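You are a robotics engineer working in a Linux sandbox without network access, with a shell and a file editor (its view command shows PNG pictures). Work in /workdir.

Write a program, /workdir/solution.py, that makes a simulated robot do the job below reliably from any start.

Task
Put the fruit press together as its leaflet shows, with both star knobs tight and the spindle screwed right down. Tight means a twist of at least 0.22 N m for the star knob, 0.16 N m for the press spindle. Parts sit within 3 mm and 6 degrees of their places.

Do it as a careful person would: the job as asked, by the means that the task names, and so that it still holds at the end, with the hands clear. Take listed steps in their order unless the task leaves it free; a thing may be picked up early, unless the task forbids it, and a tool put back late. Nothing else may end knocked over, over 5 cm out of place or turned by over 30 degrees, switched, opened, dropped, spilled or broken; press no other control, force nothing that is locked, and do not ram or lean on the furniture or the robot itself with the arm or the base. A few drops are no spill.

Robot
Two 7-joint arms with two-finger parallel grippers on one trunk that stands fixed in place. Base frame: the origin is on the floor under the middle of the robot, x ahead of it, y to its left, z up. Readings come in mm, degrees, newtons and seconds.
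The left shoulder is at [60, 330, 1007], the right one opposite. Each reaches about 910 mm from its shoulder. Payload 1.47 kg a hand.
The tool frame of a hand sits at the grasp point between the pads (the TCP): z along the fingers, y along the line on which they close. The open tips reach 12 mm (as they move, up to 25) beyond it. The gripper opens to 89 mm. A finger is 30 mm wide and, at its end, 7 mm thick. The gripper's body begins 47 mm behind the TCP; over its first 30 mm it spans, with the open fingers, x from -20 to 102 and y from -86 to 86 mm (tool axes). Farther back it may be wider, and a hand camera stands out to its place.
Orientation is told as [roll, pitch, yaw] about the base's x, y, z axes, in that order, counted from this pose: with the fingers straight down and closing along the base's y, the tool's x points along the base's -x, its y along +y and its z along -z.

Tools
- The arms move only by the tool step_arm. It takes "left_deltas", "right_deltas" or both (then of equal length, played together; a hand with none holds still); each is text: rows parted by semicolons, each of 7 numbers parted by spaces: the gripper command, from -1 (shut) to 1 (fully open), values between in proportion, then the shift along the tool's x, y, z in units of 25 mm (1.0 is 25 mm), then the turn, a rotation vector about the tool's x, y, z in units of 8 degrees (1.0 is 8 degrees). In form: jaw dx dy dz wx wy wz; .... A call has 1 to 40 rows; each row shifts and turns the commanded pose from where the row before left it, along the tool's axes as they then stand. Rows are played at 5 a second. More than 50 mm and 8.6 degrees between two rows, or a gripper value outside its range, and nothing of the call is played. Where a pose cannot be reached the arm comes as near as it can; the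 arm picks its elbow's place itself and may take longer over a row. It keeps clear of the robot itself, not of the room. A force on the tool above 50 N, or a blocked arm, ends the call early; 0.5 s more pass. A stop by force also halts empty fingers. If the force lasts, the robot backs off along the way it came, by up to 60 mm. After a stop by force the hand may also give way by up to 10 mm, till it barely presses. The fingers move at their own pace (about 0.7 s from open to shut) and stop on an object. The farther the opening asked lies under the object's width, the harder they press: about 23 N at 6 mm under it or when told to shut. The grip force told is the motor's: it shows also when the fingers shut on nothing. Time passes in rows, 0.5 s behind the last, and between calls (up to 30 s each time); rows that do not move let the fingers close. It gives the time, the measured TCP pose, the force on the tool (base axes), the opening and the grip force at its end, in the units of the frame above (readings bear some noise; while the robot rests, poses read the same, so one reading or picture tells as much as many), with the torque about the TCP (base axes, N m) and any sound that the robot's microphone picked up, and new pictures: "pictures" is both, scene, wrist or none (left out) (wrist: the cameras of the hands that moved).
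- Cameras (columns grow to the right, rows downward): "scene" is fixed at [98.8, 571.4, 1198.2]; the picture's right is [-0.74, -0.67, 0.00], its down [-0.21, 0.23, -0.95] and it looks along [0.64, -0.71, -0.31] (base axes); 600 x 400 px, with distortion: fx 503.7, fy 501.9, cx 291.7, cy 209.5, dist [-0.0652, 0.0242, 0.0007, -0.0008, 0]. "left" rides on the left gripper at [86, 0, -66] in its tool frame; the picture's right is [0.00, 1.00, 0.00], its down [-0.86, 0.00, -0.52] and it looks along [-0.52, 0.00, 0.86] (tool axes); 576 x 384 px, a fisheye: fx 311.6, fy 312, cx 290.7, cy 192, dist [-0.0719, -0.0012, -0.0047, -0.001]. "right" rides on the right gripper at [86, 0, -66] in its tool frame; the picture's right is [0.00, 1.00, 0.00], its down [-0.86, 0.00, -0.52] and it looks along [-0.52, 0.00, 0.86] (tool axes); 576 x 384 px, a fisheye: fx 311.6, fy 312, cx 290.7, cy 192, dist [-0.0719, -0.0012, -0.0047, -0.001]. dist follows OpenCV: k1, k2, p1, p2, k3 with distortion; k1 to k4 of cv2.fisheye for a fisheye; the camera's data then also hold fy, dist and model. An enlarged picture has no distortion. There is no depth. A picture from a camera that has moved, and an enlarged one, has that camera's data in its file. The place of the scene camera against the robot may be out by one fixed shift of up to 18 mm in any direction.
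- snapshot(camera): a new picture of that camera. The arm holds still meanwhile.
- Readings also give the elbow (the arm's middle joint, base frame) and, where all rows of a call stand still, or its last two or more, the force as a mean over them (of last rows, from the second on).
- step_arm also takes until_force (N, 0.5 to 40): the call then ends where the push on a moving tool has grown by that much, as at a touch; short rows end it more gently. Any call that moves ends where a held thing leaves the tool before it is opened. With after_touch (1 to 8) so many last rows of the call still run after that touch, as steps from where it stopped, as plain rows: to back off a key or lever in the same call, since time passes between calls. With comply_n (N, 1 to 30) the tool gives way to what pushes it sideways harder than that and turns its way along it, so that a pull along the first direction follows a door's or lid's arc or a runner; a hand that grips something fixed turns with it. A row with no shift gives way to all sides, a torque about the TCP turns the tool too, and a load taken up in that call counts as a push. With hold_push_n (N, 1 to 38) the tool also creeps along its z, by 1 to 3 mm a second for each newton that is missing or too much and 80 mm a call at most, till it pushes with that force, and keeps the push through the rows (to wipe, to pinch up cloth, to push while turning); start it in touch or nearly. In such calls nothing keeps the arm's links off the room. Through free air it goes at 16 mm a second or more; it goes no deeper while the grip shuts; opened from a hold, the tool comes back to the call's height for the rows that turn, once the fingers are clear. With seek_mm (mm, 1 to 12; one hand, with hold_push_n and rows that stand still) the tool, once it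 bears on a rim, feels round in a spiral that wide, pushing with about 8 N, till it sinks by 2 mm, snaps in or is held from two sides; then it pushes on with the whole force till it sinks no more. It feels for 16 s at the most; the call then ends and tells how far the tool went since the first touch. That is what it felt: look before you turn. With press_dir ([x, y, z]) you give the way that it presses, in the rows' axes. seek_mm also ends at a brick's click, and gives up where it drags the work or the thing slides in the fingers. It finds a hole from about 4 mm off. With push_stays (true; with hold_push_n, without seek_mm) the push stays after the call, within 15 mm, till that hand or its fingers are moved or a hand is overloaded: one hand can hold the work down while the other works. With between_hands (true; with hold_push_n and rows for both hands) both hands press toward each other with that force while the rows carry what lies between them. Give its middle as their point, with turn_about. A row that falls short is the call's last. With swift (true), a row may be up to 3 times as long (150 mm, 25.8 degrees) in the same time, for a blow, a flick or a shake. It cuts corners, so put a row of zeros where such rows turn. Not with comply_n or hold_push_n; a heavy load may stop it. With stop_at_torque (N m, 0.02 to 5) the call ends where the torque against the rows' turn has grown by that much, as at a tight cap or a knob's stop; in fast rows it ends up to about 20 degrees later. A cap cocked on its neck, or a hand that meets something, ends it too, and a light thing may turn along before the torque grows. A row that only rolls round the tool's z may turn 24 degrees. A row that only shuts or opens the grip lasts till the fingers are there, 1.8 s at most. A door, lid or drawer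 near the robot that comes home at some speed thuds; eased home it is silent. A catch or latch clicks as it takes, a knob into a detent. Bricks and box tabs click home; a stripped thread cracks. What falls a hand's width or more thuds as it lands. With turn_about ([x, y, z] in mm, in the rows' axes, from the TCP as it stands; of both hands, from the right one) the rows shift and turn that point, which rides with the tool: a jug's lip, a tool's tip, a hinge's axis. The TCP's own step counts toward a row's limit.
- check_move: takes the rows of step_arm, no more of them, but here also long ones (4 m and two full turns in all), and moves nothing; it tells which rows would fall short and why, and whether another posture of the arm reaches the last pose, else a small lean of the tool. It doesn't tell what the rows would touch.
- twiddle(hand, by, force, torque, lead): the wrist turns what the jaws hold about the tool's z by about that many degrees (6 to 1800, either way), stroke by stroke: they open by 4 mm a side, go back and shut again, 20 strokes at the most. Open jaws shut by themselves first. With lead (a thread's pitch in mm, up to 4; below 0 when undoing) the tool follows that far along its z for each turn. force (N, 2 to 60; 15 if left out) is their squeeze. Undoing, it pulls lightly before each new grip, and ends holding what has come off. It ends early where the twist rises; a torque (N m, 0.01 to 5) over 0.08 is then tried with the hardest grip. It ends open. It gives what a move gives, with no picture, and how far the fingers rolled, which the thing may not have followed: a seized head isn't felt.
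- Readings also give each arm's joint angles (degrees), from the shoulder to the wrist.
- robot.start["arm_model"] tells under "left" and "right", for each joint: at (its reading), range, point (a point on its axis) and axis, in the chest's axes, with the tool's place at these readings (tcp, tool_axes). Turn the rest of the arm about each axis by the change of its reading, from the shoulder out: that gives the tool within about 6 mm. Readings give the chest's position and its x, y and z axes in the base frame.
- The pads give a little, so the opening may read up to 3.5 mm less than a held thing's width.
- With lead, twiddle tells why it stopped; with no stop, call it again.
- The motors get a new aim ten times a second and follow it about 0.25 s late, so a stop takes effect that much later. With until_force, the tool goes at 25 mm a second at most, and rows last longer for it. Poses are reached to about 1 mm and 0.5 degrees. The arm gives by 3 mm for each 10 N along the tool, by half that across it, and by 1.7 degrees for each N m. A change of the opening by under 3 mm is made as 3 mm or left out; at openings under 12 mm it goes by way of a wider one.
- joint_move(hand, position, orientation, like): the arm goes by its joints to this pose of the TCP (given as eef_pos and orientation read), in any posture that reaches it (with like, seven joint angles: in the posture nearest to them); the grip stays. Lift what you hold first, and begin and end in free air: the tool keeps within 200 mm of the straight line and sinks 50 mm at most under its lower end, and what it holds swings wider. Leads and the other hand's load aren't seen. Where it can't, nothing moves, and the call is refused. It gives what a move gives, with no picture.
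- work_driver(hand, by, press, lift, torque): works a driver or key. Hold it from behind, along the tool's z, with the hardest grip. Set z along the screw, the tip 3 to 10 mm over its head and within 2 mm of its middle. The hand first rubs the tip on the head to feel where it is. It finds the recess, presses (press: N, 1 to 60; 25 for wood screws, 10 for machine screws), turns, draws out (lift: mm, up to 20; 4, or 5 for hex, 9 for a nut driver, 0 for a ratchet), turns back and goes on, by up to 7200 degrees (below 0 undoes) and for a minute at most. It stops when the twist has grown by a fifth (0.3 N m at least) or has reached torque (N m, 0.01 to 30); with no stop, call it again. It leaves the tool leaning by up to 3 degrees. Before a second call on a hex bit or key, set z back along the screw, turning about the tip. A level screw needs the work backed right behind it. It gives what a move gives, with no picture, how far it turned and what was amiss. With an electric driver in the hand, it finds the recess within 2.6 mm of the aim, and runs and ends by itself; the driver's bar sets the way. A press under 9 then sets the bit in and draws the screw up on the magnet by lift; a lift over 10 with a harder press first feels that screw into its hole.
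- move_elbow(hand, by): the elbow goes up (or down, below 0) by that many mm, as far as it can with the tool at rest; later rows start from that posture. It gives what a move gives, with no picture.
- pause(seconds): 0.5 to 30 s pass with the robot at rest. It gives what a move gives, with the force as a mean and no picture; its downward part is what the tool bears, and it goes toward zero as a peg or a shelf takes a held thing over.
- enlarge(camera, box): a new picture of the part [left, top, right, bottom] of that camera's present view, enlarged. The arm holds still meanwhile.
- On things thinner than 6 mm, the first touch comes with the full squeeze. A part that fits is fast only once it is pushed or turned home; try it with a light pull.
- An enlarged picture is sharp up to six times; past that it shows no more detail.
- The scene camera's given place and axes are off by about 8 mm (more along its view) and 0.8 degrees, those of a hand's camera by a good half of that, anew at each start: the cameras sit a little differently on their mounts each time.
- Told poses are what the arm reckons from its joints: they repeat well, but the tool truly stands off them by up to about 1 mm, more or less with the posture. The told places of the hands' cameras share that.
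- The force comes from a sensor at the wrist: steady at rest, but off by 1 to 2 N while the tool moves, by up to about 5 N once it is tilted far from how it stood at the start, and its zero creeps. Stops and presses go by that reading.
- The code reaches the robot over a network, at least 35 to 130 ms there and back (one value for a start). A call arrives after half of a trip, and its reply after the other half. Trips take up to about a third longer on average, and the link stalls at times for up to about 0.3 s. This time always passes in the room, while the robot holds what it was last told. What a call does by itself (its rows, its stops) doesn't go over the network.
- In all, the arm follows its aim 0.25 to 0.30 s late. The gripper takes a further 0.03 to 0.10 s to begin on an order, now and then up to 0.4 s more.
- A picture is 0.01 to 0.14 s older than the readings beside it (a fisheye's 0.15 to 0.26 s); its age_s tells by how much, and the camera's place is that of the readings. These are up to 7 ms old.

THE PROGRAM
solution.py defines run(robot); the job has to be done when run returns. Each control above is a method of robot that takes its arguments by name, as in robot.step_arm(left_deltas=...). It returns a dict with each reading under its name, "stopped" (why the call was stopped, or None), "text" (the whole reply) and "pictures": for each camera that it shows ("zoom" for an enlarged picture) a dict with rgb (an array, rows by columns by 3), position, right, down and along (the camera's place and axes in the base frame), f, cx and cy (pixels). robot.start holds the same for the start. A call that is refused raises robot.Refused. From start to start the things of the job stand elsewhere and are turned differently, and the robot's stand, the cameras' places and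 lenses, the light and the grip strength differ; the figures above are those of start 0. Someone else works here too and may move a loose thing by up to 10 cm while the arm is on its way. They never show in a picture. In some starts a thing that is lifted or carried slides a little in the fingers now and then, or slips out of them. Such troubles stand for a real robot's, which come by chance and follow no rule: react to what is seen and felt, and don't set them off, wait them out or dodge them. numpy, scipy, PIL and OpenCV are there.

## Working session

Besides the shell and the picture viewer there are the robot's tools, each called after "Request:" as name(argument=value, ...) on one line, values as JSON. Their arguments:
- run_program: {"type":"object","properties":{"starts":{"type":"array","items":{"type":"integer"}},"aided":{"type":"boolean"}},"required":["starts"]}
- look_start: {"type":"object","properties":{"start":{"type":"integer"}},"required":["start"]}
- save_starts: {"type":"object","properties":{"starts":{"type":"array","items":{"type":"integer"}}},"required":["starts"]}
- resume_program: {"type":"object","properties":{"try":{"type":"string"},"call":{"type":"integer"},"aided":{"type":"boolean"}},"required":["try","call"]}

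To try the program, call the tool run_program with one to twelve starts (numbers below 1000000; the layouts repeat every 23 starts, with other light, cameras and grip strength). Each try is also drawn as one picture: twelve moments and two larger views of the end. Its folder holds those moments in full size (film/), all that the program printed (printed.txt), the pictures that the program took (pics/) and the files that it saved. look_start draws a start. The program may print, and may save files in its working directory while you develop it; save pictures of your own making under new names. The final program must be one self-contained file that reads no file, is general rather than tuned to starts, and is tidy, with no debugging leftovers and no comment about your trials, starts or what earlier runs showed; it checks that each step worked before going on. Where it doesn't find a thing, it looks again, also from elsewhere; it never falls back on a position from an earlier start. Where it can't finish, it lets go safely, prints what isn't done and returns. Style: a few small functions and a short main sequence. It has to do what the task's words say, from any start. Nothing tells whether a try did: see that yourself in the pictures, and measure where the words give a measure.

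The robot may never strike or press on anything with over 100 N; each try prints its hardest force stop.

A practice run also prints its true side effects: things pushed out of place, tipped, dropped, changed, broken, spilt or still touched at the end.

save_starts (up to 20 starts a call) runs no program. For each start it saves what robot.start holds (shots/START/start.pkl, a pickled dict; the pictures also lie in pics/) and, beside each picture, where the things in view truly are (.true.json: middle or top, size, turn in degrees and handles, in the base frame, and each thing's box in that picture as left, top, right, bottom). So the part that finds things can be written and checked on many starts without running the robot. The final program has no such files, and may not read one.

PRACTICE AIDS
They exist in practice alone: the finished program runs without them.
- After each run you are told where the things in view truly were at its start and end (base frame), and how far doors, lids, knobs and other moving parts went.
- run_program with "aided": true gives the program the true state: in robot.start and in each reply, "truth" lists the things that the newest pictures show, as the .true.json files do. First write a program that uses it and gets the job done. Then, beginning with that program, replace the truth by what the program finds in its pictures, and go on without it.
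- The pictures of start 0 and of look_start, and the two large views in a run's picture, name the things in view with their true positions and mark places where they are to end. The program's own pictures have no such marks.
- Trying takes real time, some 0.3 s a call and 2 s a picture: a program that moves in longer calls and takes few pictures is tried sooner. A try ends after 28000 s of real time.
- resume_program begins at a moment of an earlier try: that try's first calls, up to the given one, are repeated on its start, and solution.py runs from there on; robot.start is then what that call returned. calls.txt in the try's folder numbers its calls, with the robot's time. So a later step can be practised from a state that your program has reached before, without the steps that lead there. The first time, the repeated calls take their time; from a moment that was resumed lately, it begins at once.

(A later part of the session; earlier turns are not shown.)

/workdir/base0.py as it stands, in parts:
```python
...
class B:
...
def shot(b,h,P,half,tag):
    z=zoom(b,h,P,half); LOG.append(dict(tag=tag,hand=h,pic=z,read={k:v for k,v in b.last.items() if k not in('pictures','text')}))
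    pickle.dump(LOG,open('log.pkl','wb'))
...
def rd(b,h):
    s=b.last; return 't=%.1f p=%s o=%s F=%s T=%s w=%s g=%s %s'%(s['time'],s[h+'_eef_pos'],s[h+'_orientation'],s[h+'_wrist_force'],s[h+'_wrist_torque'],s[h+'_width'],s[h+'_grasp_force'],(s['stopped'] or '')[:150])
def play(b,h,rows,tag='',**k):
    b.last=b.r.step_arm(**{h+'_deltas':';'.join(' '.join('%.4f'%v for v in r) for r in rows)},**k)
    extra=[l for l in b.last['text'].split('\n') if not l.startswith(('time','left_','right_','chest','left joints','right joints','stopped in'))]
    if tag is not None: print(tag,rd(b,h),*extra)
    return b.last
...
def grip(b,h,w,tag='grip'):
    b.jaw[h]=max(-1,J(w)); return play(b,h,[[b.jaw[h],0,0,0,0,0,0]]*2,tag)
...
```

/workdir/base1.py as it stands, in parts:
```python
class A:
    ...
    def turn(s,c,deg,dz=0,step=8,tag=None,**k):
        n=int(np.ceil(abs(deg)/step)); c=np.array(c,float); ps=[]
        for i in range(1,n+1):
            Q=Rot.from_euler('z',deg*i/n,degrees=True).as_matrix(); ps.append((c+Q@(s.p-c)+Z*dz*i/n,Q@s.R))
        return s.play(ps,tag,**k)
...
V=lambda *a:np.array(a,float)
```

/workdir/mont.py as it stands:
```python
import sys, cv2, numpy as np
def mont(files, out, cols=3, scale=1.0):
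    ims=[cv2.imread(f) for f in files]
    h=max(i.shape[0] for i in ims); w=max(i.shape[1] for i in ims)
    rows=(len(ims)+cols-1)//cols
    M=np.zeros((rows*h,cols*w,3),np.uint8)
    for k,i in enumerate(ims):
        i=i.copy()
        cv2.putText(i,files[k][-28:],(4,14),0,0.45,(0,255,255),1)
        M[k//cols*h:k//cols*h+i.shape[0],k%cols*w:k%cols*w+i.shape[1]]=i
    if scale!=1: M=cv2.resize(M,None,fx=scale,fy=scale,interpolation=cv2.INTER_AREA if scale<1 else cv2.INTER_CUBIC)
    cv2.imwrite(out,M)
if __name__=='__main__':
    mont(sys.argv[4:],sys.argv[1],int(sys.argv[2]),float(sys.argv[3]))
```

```bash
cd /workdir; d=$(ls -d runs/* | tail -1); cut -c1-330 $d/printed.txt | head -9; tail -3 $d/calls.txt; python3 mont.py tmp/m.png 5 0.55 $d/pics/*zoom.png
```

```text
fine 1 t=94.1 p=[725.2, -137.4, 964.5] o=[-0.1, 30.0, -90.0] F=[0.1, 0.5, -1.6] T=[-0.18, 0.01, 0.01] w=36.0 g=27.3  [ 725.2 -137.6  965. ]
[([725.0, -99.0, 950.0], -90.0, 1)]
down t=96.2 p=[725.1, -137.4, 951.0] o=[-0.1, 29.8, -90.0] F=[0.5, -0.5, 0.1] T=[0.04, 0.02, -0.02] w=36.0 g=27.7 stopped in row 8 (right hand): the force on the tool changed by as much as was asked; the commanded pose now lies on the row's line, as far along as t
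[([725.0, -99.0, 936.0], -90.0, 0)]
seek t=101.7 p=[725.2, -138.9, 929.1] o=[0.0, 30.1, -89.7] F=[-0.1, 0.2, 0.3] T=[-0.03, 0.01, 0.01] w=36.0 g=27.8 stopped in row 5 (right hand): it sank and bears again, or is held from two sides; the commanded pose is now the measured one the right tool went since the first touch: [0.5, -1.5, -22.1]
[([725.0, -101.0, 914.0], -90.0, 0)]
down t=102.9 p=[725.2, -138.9, 929.1] o=[0.0, 30.1, -89.7] F=[-1.6, -0.1, 4.2] T=[-0.13, 0.07, 0.0] w=36.0 g=27.8 
[([725.0, -101.0, 914.0], -90.0, 0)]
grip t=104.7 p=[725.2, -138.9, 929.1] o=[0.0, 30.1, -89.7] F=[0.1, 0.4, 0.4] T=[-0.1, 0.01, 0.01] w=49.7 g=0.0 
79 127.9 s step_arm
80 129.1 s step_arm
81 130.3 s step_arm
```

View /workdir/tmp/m.png

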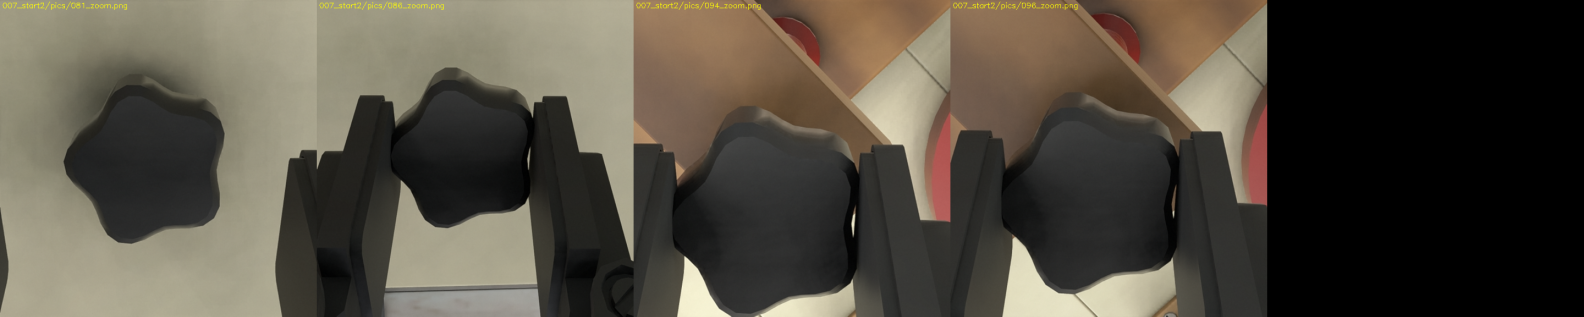

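```bash
cd /workdir; cat base0.py base1.py > solution.py; cat >> solution.py <<'E'
def tq(a,c):
    r=a.b.last; return r[a.h+'_wrist_torque'][2]+np.cross((V(*r[a.h+'_eef_pos'])-c)/1000,r[a.h+'_wrist_force'])[2]
def run(robot):
    b=B(robot); Lf=A(b,'left'); Rt=A(b,'right')
    C=V(725,-99.5,0); rod=C+[0,-118,932]
    a=Rt; tot=72
    for k in range(24):
        a.grip(44,tag=None); t0=tq(a,rod)
        if k%3==0: a.shot(rod+20*Z,30)
        a.turn(rod,72 if k==0 else 144,step=24,swift=True); 
        a.grip(0,tag=None); t1=tq(a,rod)
        r=a.turn(rod,-144 if k else -72,dz=-.5,stop_at_torque=.1); tot+=144
        print(k,tot,'%.3f %.3f %.3f'%(t0,t1,tq(a,rod)),rd(b,'right'))
        if r['stopped']: break
    for k in range(12):
        a.turn(rod,-4,step=2); print('%.3f'%tq(a,rod),rd(b,'right'),[l for l in b.last['text'].split('\n') if 'heard' in l])
    a.grip(44); a.shot(rod+20*Z,30)
E
```

```text
(no output)
```

Request:
resume_program(try="007_start2", call=81)

```text
start 2: the program ran to its end; ended at 169 s after 27 calls; force stops 0; side effects: none; picture: runs/008_start2/film.png
truly, at the start (base frame, mm): basket stave middle [634.0, 300.0, 796.0], turned -90.0 degrees; basket stave middle [634.0, 262.0, 796.0], turned -90.0 degrees; basket stave middle [634.0, 224.0, 796.0], turned -90.0 degrees; basket stave middle [634.0, 186.0, 796.0], turned -90.0 degrees; basket stave middle [634.0, 148.0, 796.0], turned -90.0 degrees; basket stave middle [634.0, 110.0, 796.0], turned -90.0 degrees; basket stave middle [706.0, 300.0, 796.0], turned -90.0 degrees; basket stave middle [706.0, 262.0, 796.0], turned -90.0 degrees; basket stave middle [706.0, 224.0, 796.0], turned -90.0 degrees; basket stave middle [706.0, 186.0, 796.0], turned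 -90.0 degrees; basket stave middle [706.0, 148.0, 796.0], turned -90.0 degrees; basket stave middle [706.0, 110.0, 796.0], turned -90.0 degrees; basket hoop middle [786.0, -358.0, 749.0], turned 160.0 degrees; pressing plate middle [884.0, 251.0, 782.0], turned -135.0 degrees; press crossbeam middle [545.0, -54.0, 754.0], turned -98.0 degrees; spacer sleeve middle [523.0, 122.0, 770.0], turned 20.0 degrees
truly, at the end (base frame, mm): basket stave middle [665.0, -100.0, 817.0], turned -90.0 degrees; basket stave middle [634.0, 262.0, 796.0], turned -90.0 degrees; basket stave middle [634.0, 224.0, 796.0], turned -90.0 degrees; basket stave middle [634.0, 186.0, 796.0], turned -90.0 degrees; basket stave middle [634.0, 148.0, 796.0], turned -90.0 degrees; basket stave middle [634.0, 110.0, 796.0], turned -90.0 degrees; basket stave middle [706.0, 300.0, 796.0], turned -90.0 degrees; basket stave middle [706.0, 262.0, 796.0], turned -90.0 degrees; basket stave middle [706.0, 224.0, 796.0], turned -90.0 degrees; basket stave middle [706.0, 186.0, 796.0], turned -90.0 degrees; basket stave middle [706.0, 148.0, 796.0], turned -90.0 degrees; basket stave middle [706.0, 110.0, 796.0], turned -90.0 degrees; basket hoop middle [786.0, -358.0, 749.0], turned 160.0 degrees; pressing plate middle [884.0, 251.0, 782.0], turned -135.0 degrees; press crossbeam middle [725.0, -101.0, 914.0], turned -90.0 degrees; spacer sleeve middle [725.0, 18.0, 870.0], turned 14.0 degrees
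0 216 0.010 0.022 0.027 t=137.1 p=[713.7, -211.1, 966.1] o=[-0.1, 25.3, 154.0] F=[-5.0, 1.3, 2.0] T=[0.2, 0.17, 0.01] w=32.4 g=27.3 
1 360 0.023 0.017 0.028 t=146.2 p=[714.9, -208.9, 964.9] o=[0.0, 25.3, 142.4] F=[0.1, 4.1, 0.1] T=[0.05, 0.07, 0.07] w=33.6 g=28.3 
STOP t=156.2 p=[715.0, -208.8, 965.3] o=[0.2, 25.5, 142.4] F=[1.2, 2.2, 0.8] T=[0.06, 0.01, 0.03] w=33.6 g=27.7 stopped in row 18 (right hand): the torque grew by the amount asked; the commanded pose is now the measured one
2 504 0.023 0.012 -0.002 t=156.2 p=[715.0, -208.8, 965.3] o=[0.2, 25.5, 142.4] F=[1.2, 2.2, 0.8] T=[0.06, 0.01, 0.03] w=33.6 g=27.7 stopped in row 18 (right hand): the torque grew by the amount asked; the commanded pose is now the measured one
0.050 t=157.2 p=[715.8, -208.2, 965.5] o=[0.2, 25.5, 138.7] F=[0.9, 1.3, 0.6] T=[0.09, 0.0, 0.07] w=33.6 g=27.8  []
0.054 t=158.2 p=[716.2, -207.6, 965.5] o=[0.2, 25.5, 134.7] F=[0.6, 1.2, 0.1] T=[0.05, 0.01, 0.07] w=33.6 g=28.0  []
0.067 t=159.2 p=[716.8, -207.1, 965.5] o=[0.3, 25.5, 130.7] F=[-0.4, -0.4, 0.1] T=[0.07, -0.04, 0.06] w=33.6 g=27.5  []
0.055 t=160.2 p=[717.7, -206.3, 965.5] o=[0.2, 25.4, 126.6] F=[-0.2, -0.4, 0.1] T=[0.06, 0.0, 0.05] w=33.6 g=28.3  []
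0.052 t=161.1 p=[718.4, -205.8, 965.4] o=[0.3, 25.4, 122.5] F=[-3.7, -1.3, 0.5] T=[0.0, -0.05, 0.0] w=33.6 g=28.3  []
0.045 t=162.1 p=[719.1, -205.5, 965.5] o=[0.3, 25.4, 118.9] F=[-3.7, -1.8, 0.0] T=[0.06, 0.0, -0.01] w=33.6 g=28.1  []
0.024 t=163.1 p=[720.2, -205.1, 965.4] o=[0.3, 25.4, 114.6] F=[-2.9, -1.7, 0.1] T=[0.05, 0.01, -0.02] w=33.6 g=27.8  []
0.014 t=164.1 p=[720.8, -204.7, 965.2] o=[0.3, 25.4, 110.9] F=[-2.2, -1.5, 0.2] T=[0.05, -0.01, -0.02] w=33.6 g=27.9  []
0.046 t=165.1 p=[721.8, -204.3, 965.6] o=[0.3, 25.5, 106.7] F=[-3.7, -2.1, 0.5] T=[0.06, 0.0, -0.01] w=33.6 g=28.2  []
0.038 t=166.0 p=[722.8, -204.2, 965.2] o=[0.3, 25.5, 102.6] F=[-4.1, -1.6, 0.2] T=[0.05, -0.02, -0.02] w=33.6 g=27.7  []
0.035 t=167.0 p=[723.3, -204.1, 965.1] o=[0.2, 25.5, 98.8] F=[-5.3, -2.1, 0.1] T=[0.06, -0.06, -0.04] w=33.6 g=27.3  []
0.014 t=168.0 p=[724.6, -203.5, 965.3] o=[0.4, 25.6, 95.0] F=[-3.1, -1.4, 0.0] T=[0.03, 0.06, -0.03] w=33.6 g=28.0  []
grip t=169.0 p=[725.2, -203.1, 964.9] o=[0.1, 25.4, 94.7] F=[0.3, -0.5, -0.1] T=[0.04, 0.03, -0.01] w=43.9 g=0.0
```

```bash
cd /workdir; d=$(ls -d runs/* | tail -1); cut -c1-200 $d/printed.txt | head -12; tail -1 $d/calls.txt; python3 mont.py tmp/m.png 6 0.45 $d/pics/*zoom.png
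```

```text
0 216 0.010 0.022 0.027 t=137.1 p=[713.7, -211.1, 966.1] o=[-0.1, 25.3, 154.0] F=[-5.0, 1.3, 2.0] T=[0.2, 0.17, 0.01] w=32.4 g=27.3 
1 360 0.023 0.017 0.028 t=146.2 p=[714.9, -208.9, 964.9] o=[0.0, 25.3, 142.4] F=[0.1, 4.1, 0.1] T=[0.05, 0.07, 0.07] w=33.6 g=28.3 
STOP t=156.2 p=[715.0, -208.8, 965.3] o=[0.2, 25.5, 142.4] F=[1.2, 2.2, 0.8] T=[0.06, 0.01, 0.03] w=33.6 g=27.7 stopped in row 18 (right hand): the torque grew by the amount asked; the commanded pose 
2 504 0.023 0.012 -0.002 t=156.2 p=[715.0, -208.8, 965.3] o=[0.2, 25.5, 142.4] F=[1.2, 2.2, 0.8] T=[0.06, 0.01, 0.03] w=33.6 g=27.7 stopped in row 18 (right hand): the torque grew by the amount asked;
0.050 t=157.2 p=[715.8, -208.2, 965.5] o=[0.2, 25.5, 138.7] F=[0.9, 1.3, 0.6] T=[0.09, 0.0, 0.07] w=33.6 g=27.8  []
0.054 t=158.2 p=[716.2, -207.6, 965.5] o=[0.2, 25.5, 134.7] F=[0.6, 1.2, 0.1] T=[0.05, 0.01, 0.07] w=33.6 g=28.0  []
0.067 t=159.2 p=[716.8, -207.1, 965.5] o=[0.3, 25.5, 130.7] F=[-0.4, -0.4, 0.1] T=[0.07, -0.04, 0.06] w=33.6 g=27.5  []
0.055 t=160.2 p=[717.7, -206.3, 965.5] o=[0.2, 25.4, 126.6] F=[-0.2, -0.4, 0.1] T=[0.06, 0.0, 0.05] w=33.6 g=28.3  []
0.052 t=161.1 p=[718.4, -205.8, 965.4] o=[0.3, 25.4, 122.5] F=[-3.7, -1.3, 0.5] T=[0.0, -0.05, 0.0] w=33.6 g=28.3  []
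0.045 t=162.1 p=[719.1, -205.5, 965.5] o=[0.3, 25.4, 118.9] F=[-3.7, -1.8, 0.0] T=[0.06, 0.0, -0.01] w=33.6 g=28.1  []
0.024 t=163.1 p=[720.2, -205.1, 965.4] o=[0.3, 25.4, 114.6] F=[-2.9, -1.7, 0.1] T=[0.05, 0.01, -0.02] w=33.6 g=27.8  []
0.014 t=164.1 p=[720.8, -204.7, 965.2] o=[0.3, 25.4, 110.9] F=[-2.2, -1.5, 0.2] T=[0.05, -0.01, -0.02] w=33.6 g=27.9  []
108 169.0 s enlarge
```

View /workdir/tmp/m.png

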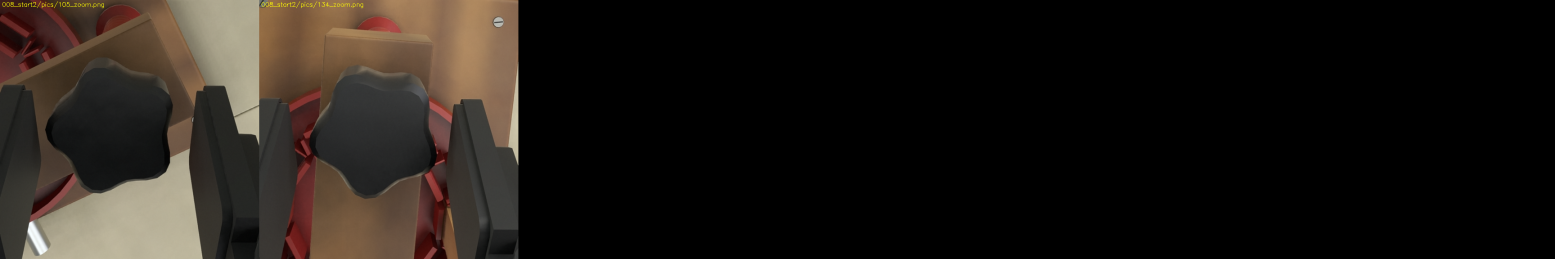

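```bash
cd /workdir; python3 - <<'E'
s=open('/workdir/base0.py').read()
s=s.replace("    if tag is not None: print(tag,rd(b,h),*extra)","    if tag is not None or extra: print(tag,rd(b,h),*extra)")
open('/workdir/base0.py','w').write(s)
E
cat base0.py base1.py > solution.py; cat >> solution.py <<'E'
def tq(a,c):
    r=a.b.last; return r[a.h+'_wrist_torque'][2]+np.cross((V(*r[a.h+'_eef_pos'])-c)/1000,r[a.h+'_wrist_force'])[2]
def run(robot):
    b=B(robot); Lf=A(b,'left'); Rt=A(b,'right')
    C=V(725,-99.5,0); rod=C+[0,-118,932]
    a=Rt; tot=550; a.w=44
    a.turn(rod,24,step=8)
    for k in range(24):
        a.grip(44,tag=None); t0=tq(a,rod)
        if k%3==0: a.shot(rod+20*Z,30)
        a.turn(rod,144,step=24,swift=True); print('   ',rd(b,'right'))
        a.grip(0,tag=None); t1=tq(a,rod)
        r=a.turn(rod,-144,dz=-.5,stop_at_torque=.2); tot+=144
        print(k,tot,'%.3f %.3f %.3f'%(t0,t1,tq(a,rod)),rd(b,'right'))
        if r['stopped']: break
    for k in range(14):
        a.turn(rod,-4,step=2); print('%.3f'%tq(a,rod),rd(b,'right'))
    a.grip(44); a.shot(rod+20*Z,30)
E
```

```text
(no output)
```

Request:
resume_program(try="008_start2", call=107)

```text
start 2: the program ran to its end; ended at 289 s after 69 calls; force stops 0; side effects: none; picture: runs/009_start2/film.png
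truly, at the start (base frame, mm): basket stave middle [634.0, 300.0, 796.0], turned -90.0 degrees; basket stave middle [634.0, 262.0, 796.0], turned -90.0 degrees; basket stave middle [634.0, 224.0, 796.0], turned -90.0 degrees; basket stave middle [634.0, 186.0, 796.0], turned -90.0 degrees; basket stave middle [634.0, 148.0, 796.0], turned -90.0 degrees; basket stave middle [634.0, 110.0, 796.0], turned -90.0 degrees; basket stave middle [706.0, 300.0, 796.0], turned -90.0 degrees; basket stave middle [706.0, 262.0, 796.0], turned -90.0 degrees; basket stave middle [706.0, 224.0, 796.0], turned -90.0 degrees; basket stave middle [706.0, 186.0, 796.0], turned -90.0 degrees; basket stave middle [706.0, 148.0, 796.0], turned -90.0 degrees; basket stave middle [706.0, 110.0, 796.0], turned -90.0 degrees; basket hoop middle [786.0, -358.0, 749.0], turned 160.0 degrees; pressing plate middle [884.0, 251.0, 782.0], turned -135.0 degrees; press crossbeam middle [545.0, -54.0, 754.0], turned -98.0 degrees; spacer sleeve middle [523.0, 122.0, 770.0], turned 20.0 degrees
truly, at the end (base frame, mm): basket stave middle [665.0, -100.0, 817.0], turned -90.0 degrees; basket stave middle [634.0, 262.0, 796.0], turned -90.0 degrees; basket stave middle [634.0, 224.0, 796.0], turned -90.0 degrees; basket stave middle [634.0, 186.0, 796.0], turned -90.0 degrees; basket stave middle [634.0, 148.0, 796.0], turned -90.0 degrees; basket stave middle [634.0, 110.0, 796.0], turned -90.0 degrees; basket stave middle [706.0, 300.0, 796.0], turned -90.0 degrees; basket stave middle [706.0, 262.0, 796.0], turned -90.0 degrees; basket stave middle [706.0, 224.0, 796.0], turned -90.0 degrees; basket stave middle [706.0, 186.0, 796.0], turned -90.0 degrees; basket stave middle [706.0, 148.0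, 796.0], turned -90.0 degrees; basket stave middle [706.0, 110.0, 796.0], turned -90.0 degrees; basket hoop middle [786.0, -358.0, 749.0], turned 160.0 degrees; pressing plate middle [884.0, 251.0, 782.0], turned -135.0 degrees; press crossbeam middle [725.0, -101.0, 914.0], turned -90.0 degrees; spacer sleeve middle [725.0, 18.0, 870.0], turned 14.0 degrees
0.3] T=[-0.07, 0.06, 0.02] w=43.9 g=0.1 
10 2134 0.023 0.001 0.033 t=266.0 p=[716.9, -201.6, 953.9] o=[-0.2, 25.4, 118.0] F=[-1.1, 1.8, 3.3] T=[0.0, 0.12, 0.03] w=32.9 g=27.9 
    t=269.7 p=[719.4, -231.2, 950.9] o=[0.5, 25.5, -97.9] F=[0.0, 0.0, 0.5] T=[-0.07, 0.02, 0.0] w=43.9 g=0.1 
STOP t=273.9 p=[709.0, -213.6, 951.8] o=[0.2, 25.9, 170.0] F=[0.7, 0.5, 0.3] T=[-0.16, 0.16, -0.27] w=33.1 g=28.4 stopped in row 13 (right hand): the torque grew by the amount asked; the commanded pose is now the measured one
11 2278 -0.001 0.030 -0.281 t=273.9 p=[709.0, -213.6, 951.8] o=[0.2, 25.9, 170.0] F=[0.7, 0.5, 0.3] T=[-0.16, 0.16, -0.27] w=33.1 g=28.4 stopped in row 13 (right hand): the torque grew by the amount asked; the commanded pose is now the measured one
0.525 t=274.8 p=[708.8, -212.8, 951.9] o=[0.3, 26.0, 167.2] F=[-2.0, -1.6, 1.0] T=[0.09, 0.01, 0.49] w=33.1 g=28.0 
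0.555 t=275.8 p=[709.2, -211.6, 952.0] o=[0.3, 26.0, 163.6] F=[1.3, -0.8, 0.3] T=[0.06, 0.03, 0.55] w=33.1 g=27.5 
0.452 t=276.8 p=[710.0, -210.7, 951.7] o=[0.5, 26.0, 159.3] F=[-2.2, -1.8, 1.3] T=[-0.01, 0.01, 0.41] w=33.1 g=27.7 
0.418 t=277.8 p=[710.6, -209.2, 951.8] o=[0.6, 26.2, 155.2] F=[0.6, -1.6, 0.4] T=[0.07, -0.02, 0.4] w=33.6 g=27.8 
0.297 t=278.8 p=[710.8, -208.3, 951.7] o=[0.5, 25.9, 151.0] F=[-1.2, -2.5, 1.4] T=[0.04, 0.02, 0.25] w=34.1 g=27.7 
0.350 t=279.7 p=[711.4, -207.6, 951.8] o=[0.4, 26.0, 147.2] F=[-0.1, -2.9, 0.4] T=[0.1, -0.04, 0.31] w=34.1 g=27.7 
0.324 t=280.7 p=[711.5, -205.9, 951.6] o=[0.5, 25.9, 143.3] F=[-2.8, -2.3, 1.4] T=[0.08, 0.05, 0.26] w=33.6 g=28.2 
0.323 t=281.7 p=[711.7, -204.3, 952.0] o=[0.3, 25.8, 139.0] F=[-3.8, -1.7, 0.8] T=[0.11, 0.05, 0.25] w=34.1 g=28.4 
0.291 t=282.7 p=[712.4, -203.6, 951.7] o=[0.5, 25.7, 135.0] F=[-3.6, -1.7, 0.7] T=[0.03, 0.07, 0.22] w=34.1 g=27.8 
0.408 t=283.7 p=[713.3, -203.0, 951.4] o=[0.3, 25.8, 131.1] F=[-4.6, -2.7, 0.5] T=[0.16, -0.07, 0.31] w=33.6 g=27.8 
0.432 t=284.7 p=[714.4, -202.1, 951.3] o=[0.4, 25.8, 127.1] F=[-3.1, -2.3, 0.1] T=[0.2, 0.12, 0.36] w=33.6 g=27.4 
0.431 t=285.6 p=[715.5, -201.7, 951.4] o=[0.4, 25.8, 123.4] F=[-3.1, -2.3, 0.4] T=[0.2, 0.03, 0.36] w=33.6 g=28.2 
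0.419 t=286.6 p=[716.8, -201.4, 951.4] o=[0.4, 25.7, 119.3] F=[-2.4, -2.5, 0.2] T=[0.12, -0.01, 0.36] w=33.6 g=28.0 
0.485 t=287.6 p=[717.6, -201.0, 951.4] o=[0.4, 25.9, 115.6] F=[-2.0, -3.0, 0.2] T=[0.15, 0.05, 0.43] w=33.6 g=27.4 
grip t=288.6 p=[718.4, -200.1, 951.8] o=[-0.1, 25.8, 114.3] F=[0.4, -0.1, 0.2] T=[0.01, 0.05, -0.02] w=43.7 g=0.0
```

```bash
cd /workdir; d=$(ls -d runs/* | tail -1); cut -c1-250 $d/printed.txt | head -22; tail -1 $d/calls.txt; python3 mont.py tmp/m.png 6 0.45 $d/pics/*zoom.png
```

```text
    t=173.3 p=[721.0, -231.4, 964.1] o=[0.1, 25.3, -97.3] F=[0.2, 0.3, 0.5] T=[-0.1, 0.03, 0.0] w=43.9 g=0.0 
0 694 0.011 -0.040 0.012 t=178.7 p=[717.5, -202.8, 965.3] o=[0.2, 25.1, 118.8] F=[-3.2, 0.7, 2.1] T=[0.02, 0.06, -0.03] w=34.1 g=27.6 
    t=182.3 p=[721.7, -232.1, 964.0] o=[0.2, 25.5, -97.3] F=[0.1, 0.1, 0.4] T=[-0.06, 0.02, 0.0] w=43.7 g=0.0 
1 838 0.023 0.023 0.013 t=187.4 p=[717.9, -202.7, 964.1] o=[0.2, 25.1, 118.5] F=[-3.6, 0.1, 2.0] T=[0.08, 0.03, -0.04] w=34.1 g=27.6 
    t=190.9 p=[720.9, -231.7, 962.7] o=[-0.1, 25.6, -97.4] F=[0.0, 0.8, 0.7] T=[-0.15, 0.01, 0.0] w=43.7 g=0.0 
2 982 0.014 -0.029 0.033 t=196.6 p=[717.5, -202.3, 962.8] o=[-0.1, 25.2, 118.3] F=[-3.6, 0.2, 2.7] T=[0.03, 0.05, -0.02] w=34.1 g=27.5 
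    t=200.3 p=[720.8, -232.1, 961.2] o=[-0.1, 25.5, -97.4] F=[0.4, -0.1, 0.8] T=[-0.03, 0.07, 0.01] w=43.7 g=0.0 
3 1126 0.024 0.010 0.051 t=205.4 p=[717.7, -202.4, 961.7] o=[0.0, 25.3, 118.5] F=[-3.5, 0.3, 1.8] T=[0.01, 0.03, 0.0] w=34.1 g=27.7 
    t=208.5 p=[720.2, -231.4, 960.3] o=[0.0, 25.5, -97.4] F=[0.4, 0.4, 0.6] T=[-0.1, 0.05, 0.01] w=43.7 g=0.0 
4 1270 -0.001 0.025 0.032 t=213.9 p=[717.5, -202.1, 960.6] o=[0.1, 25.3, 118.4] F=[-3.6, 0.5, 3.4] T=[0.02, 0.07, -0.02] w=34.1 g=27.9 
    t=217.3 p=[719.9, -231.2, 959.0] o=[0.2, 25.7, -97.7] F=[0.0, 0.4, 0.3] T=[-0.07, 0.0, -0.01] w=43.7 g=0.0 
5 1414 0.010 0.017 0.022 t=222.5 p=[717.6, -202.4, 959.3] o=[0.2, 25.5, 118.3] F=[-3.1, 0.7, 3.8] T=[0.02, 0.11, -0.02] w=34.1 g=28.1 
    t=225.9 p=[720.3, -231.0, 957.8] o=[0.6, 25.6, -97.4] F=[-0.4, 0.6, 0.6] T=[-0.14, -0.05, -0.03] w=43.7 g=0.1 
6 1558 -0.002 0.011 0.048 t=231.2 p=[717.4, -202.2, 958.5] o=[0.1, 25.3, 118.3] F=[-2.0, 0.3, 2.8] T=[0.03, 0.09, 0.02] w=33.6 g=27.9 
    t=234.5 p=[720.0, -230.4, 956.5] o=[0.5, 25.8, -97.7] F=[-0.1, 0.5, 0.2] T=[-0.08, 0.0, -0.01] w=44.4 g=0.0 
7 1702 0.023 0.043 0.054 t=239.7 p=[717.4, -202.0, 956.9] o=[-0.2, 25.1, 118.3] F=[-4.3, 0.3, 2.1] T=[0.07, 0.02, -0.01] w=33.6 g=27.8 
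    t=242.9 p=[719.2, -230.6, 955.4] o=[0.5, 25.5, -97.4] F=[-0.1, 0.1, 0.2] T=[-0.04, 0.01, 0.01] w=44.4 g=0.2 
8 1846 0.014 0.028 0.034 t=248.1 p=[717.4, -201.8, 955.7] o=[-0.1, 25.3, 118.2] F=[-1.5, -0.1, 2.6] T=[-0.01, 0.09, 0.01] w=33.1 g=28.3 
    t=251.2 p=[719.4, -230.8, 954.8] o=[0.7, 25.5, -97.7] F=[0.4, 0.2, 0.6] T=[-0.08, 0.07, 0.01] w=44.4 g=0.0 
9 1990 -0.001 0.021 0.036 t=256.6 p=[717.5, -202.4, 954.4] o=[-0.2, 25.5, 118.1] F=[3.3, 0.5, 3.1] T=[-0.1, 0.29, 0.09] w=32.9 g=28.3 
    t=260.6 p=[719.2, -230.8, 952.7] o=[0.3, 25.9, -97.7] F=[0.4, 0.3, 0.3] T=[-0.07, 0.06, 0.02] w=43.9 g=0.1 
10 2134 0.023 0.001 0.033 t=266.0 p=[716.9, -201.6, 953.9] o=[-0.2, 25.4, 118.0] F=[-1.1, 1.8, 3.3] T=[0.0, 0.12, 0.03] w=32.9 g=27.9 
176 288.6 s enlarge
```

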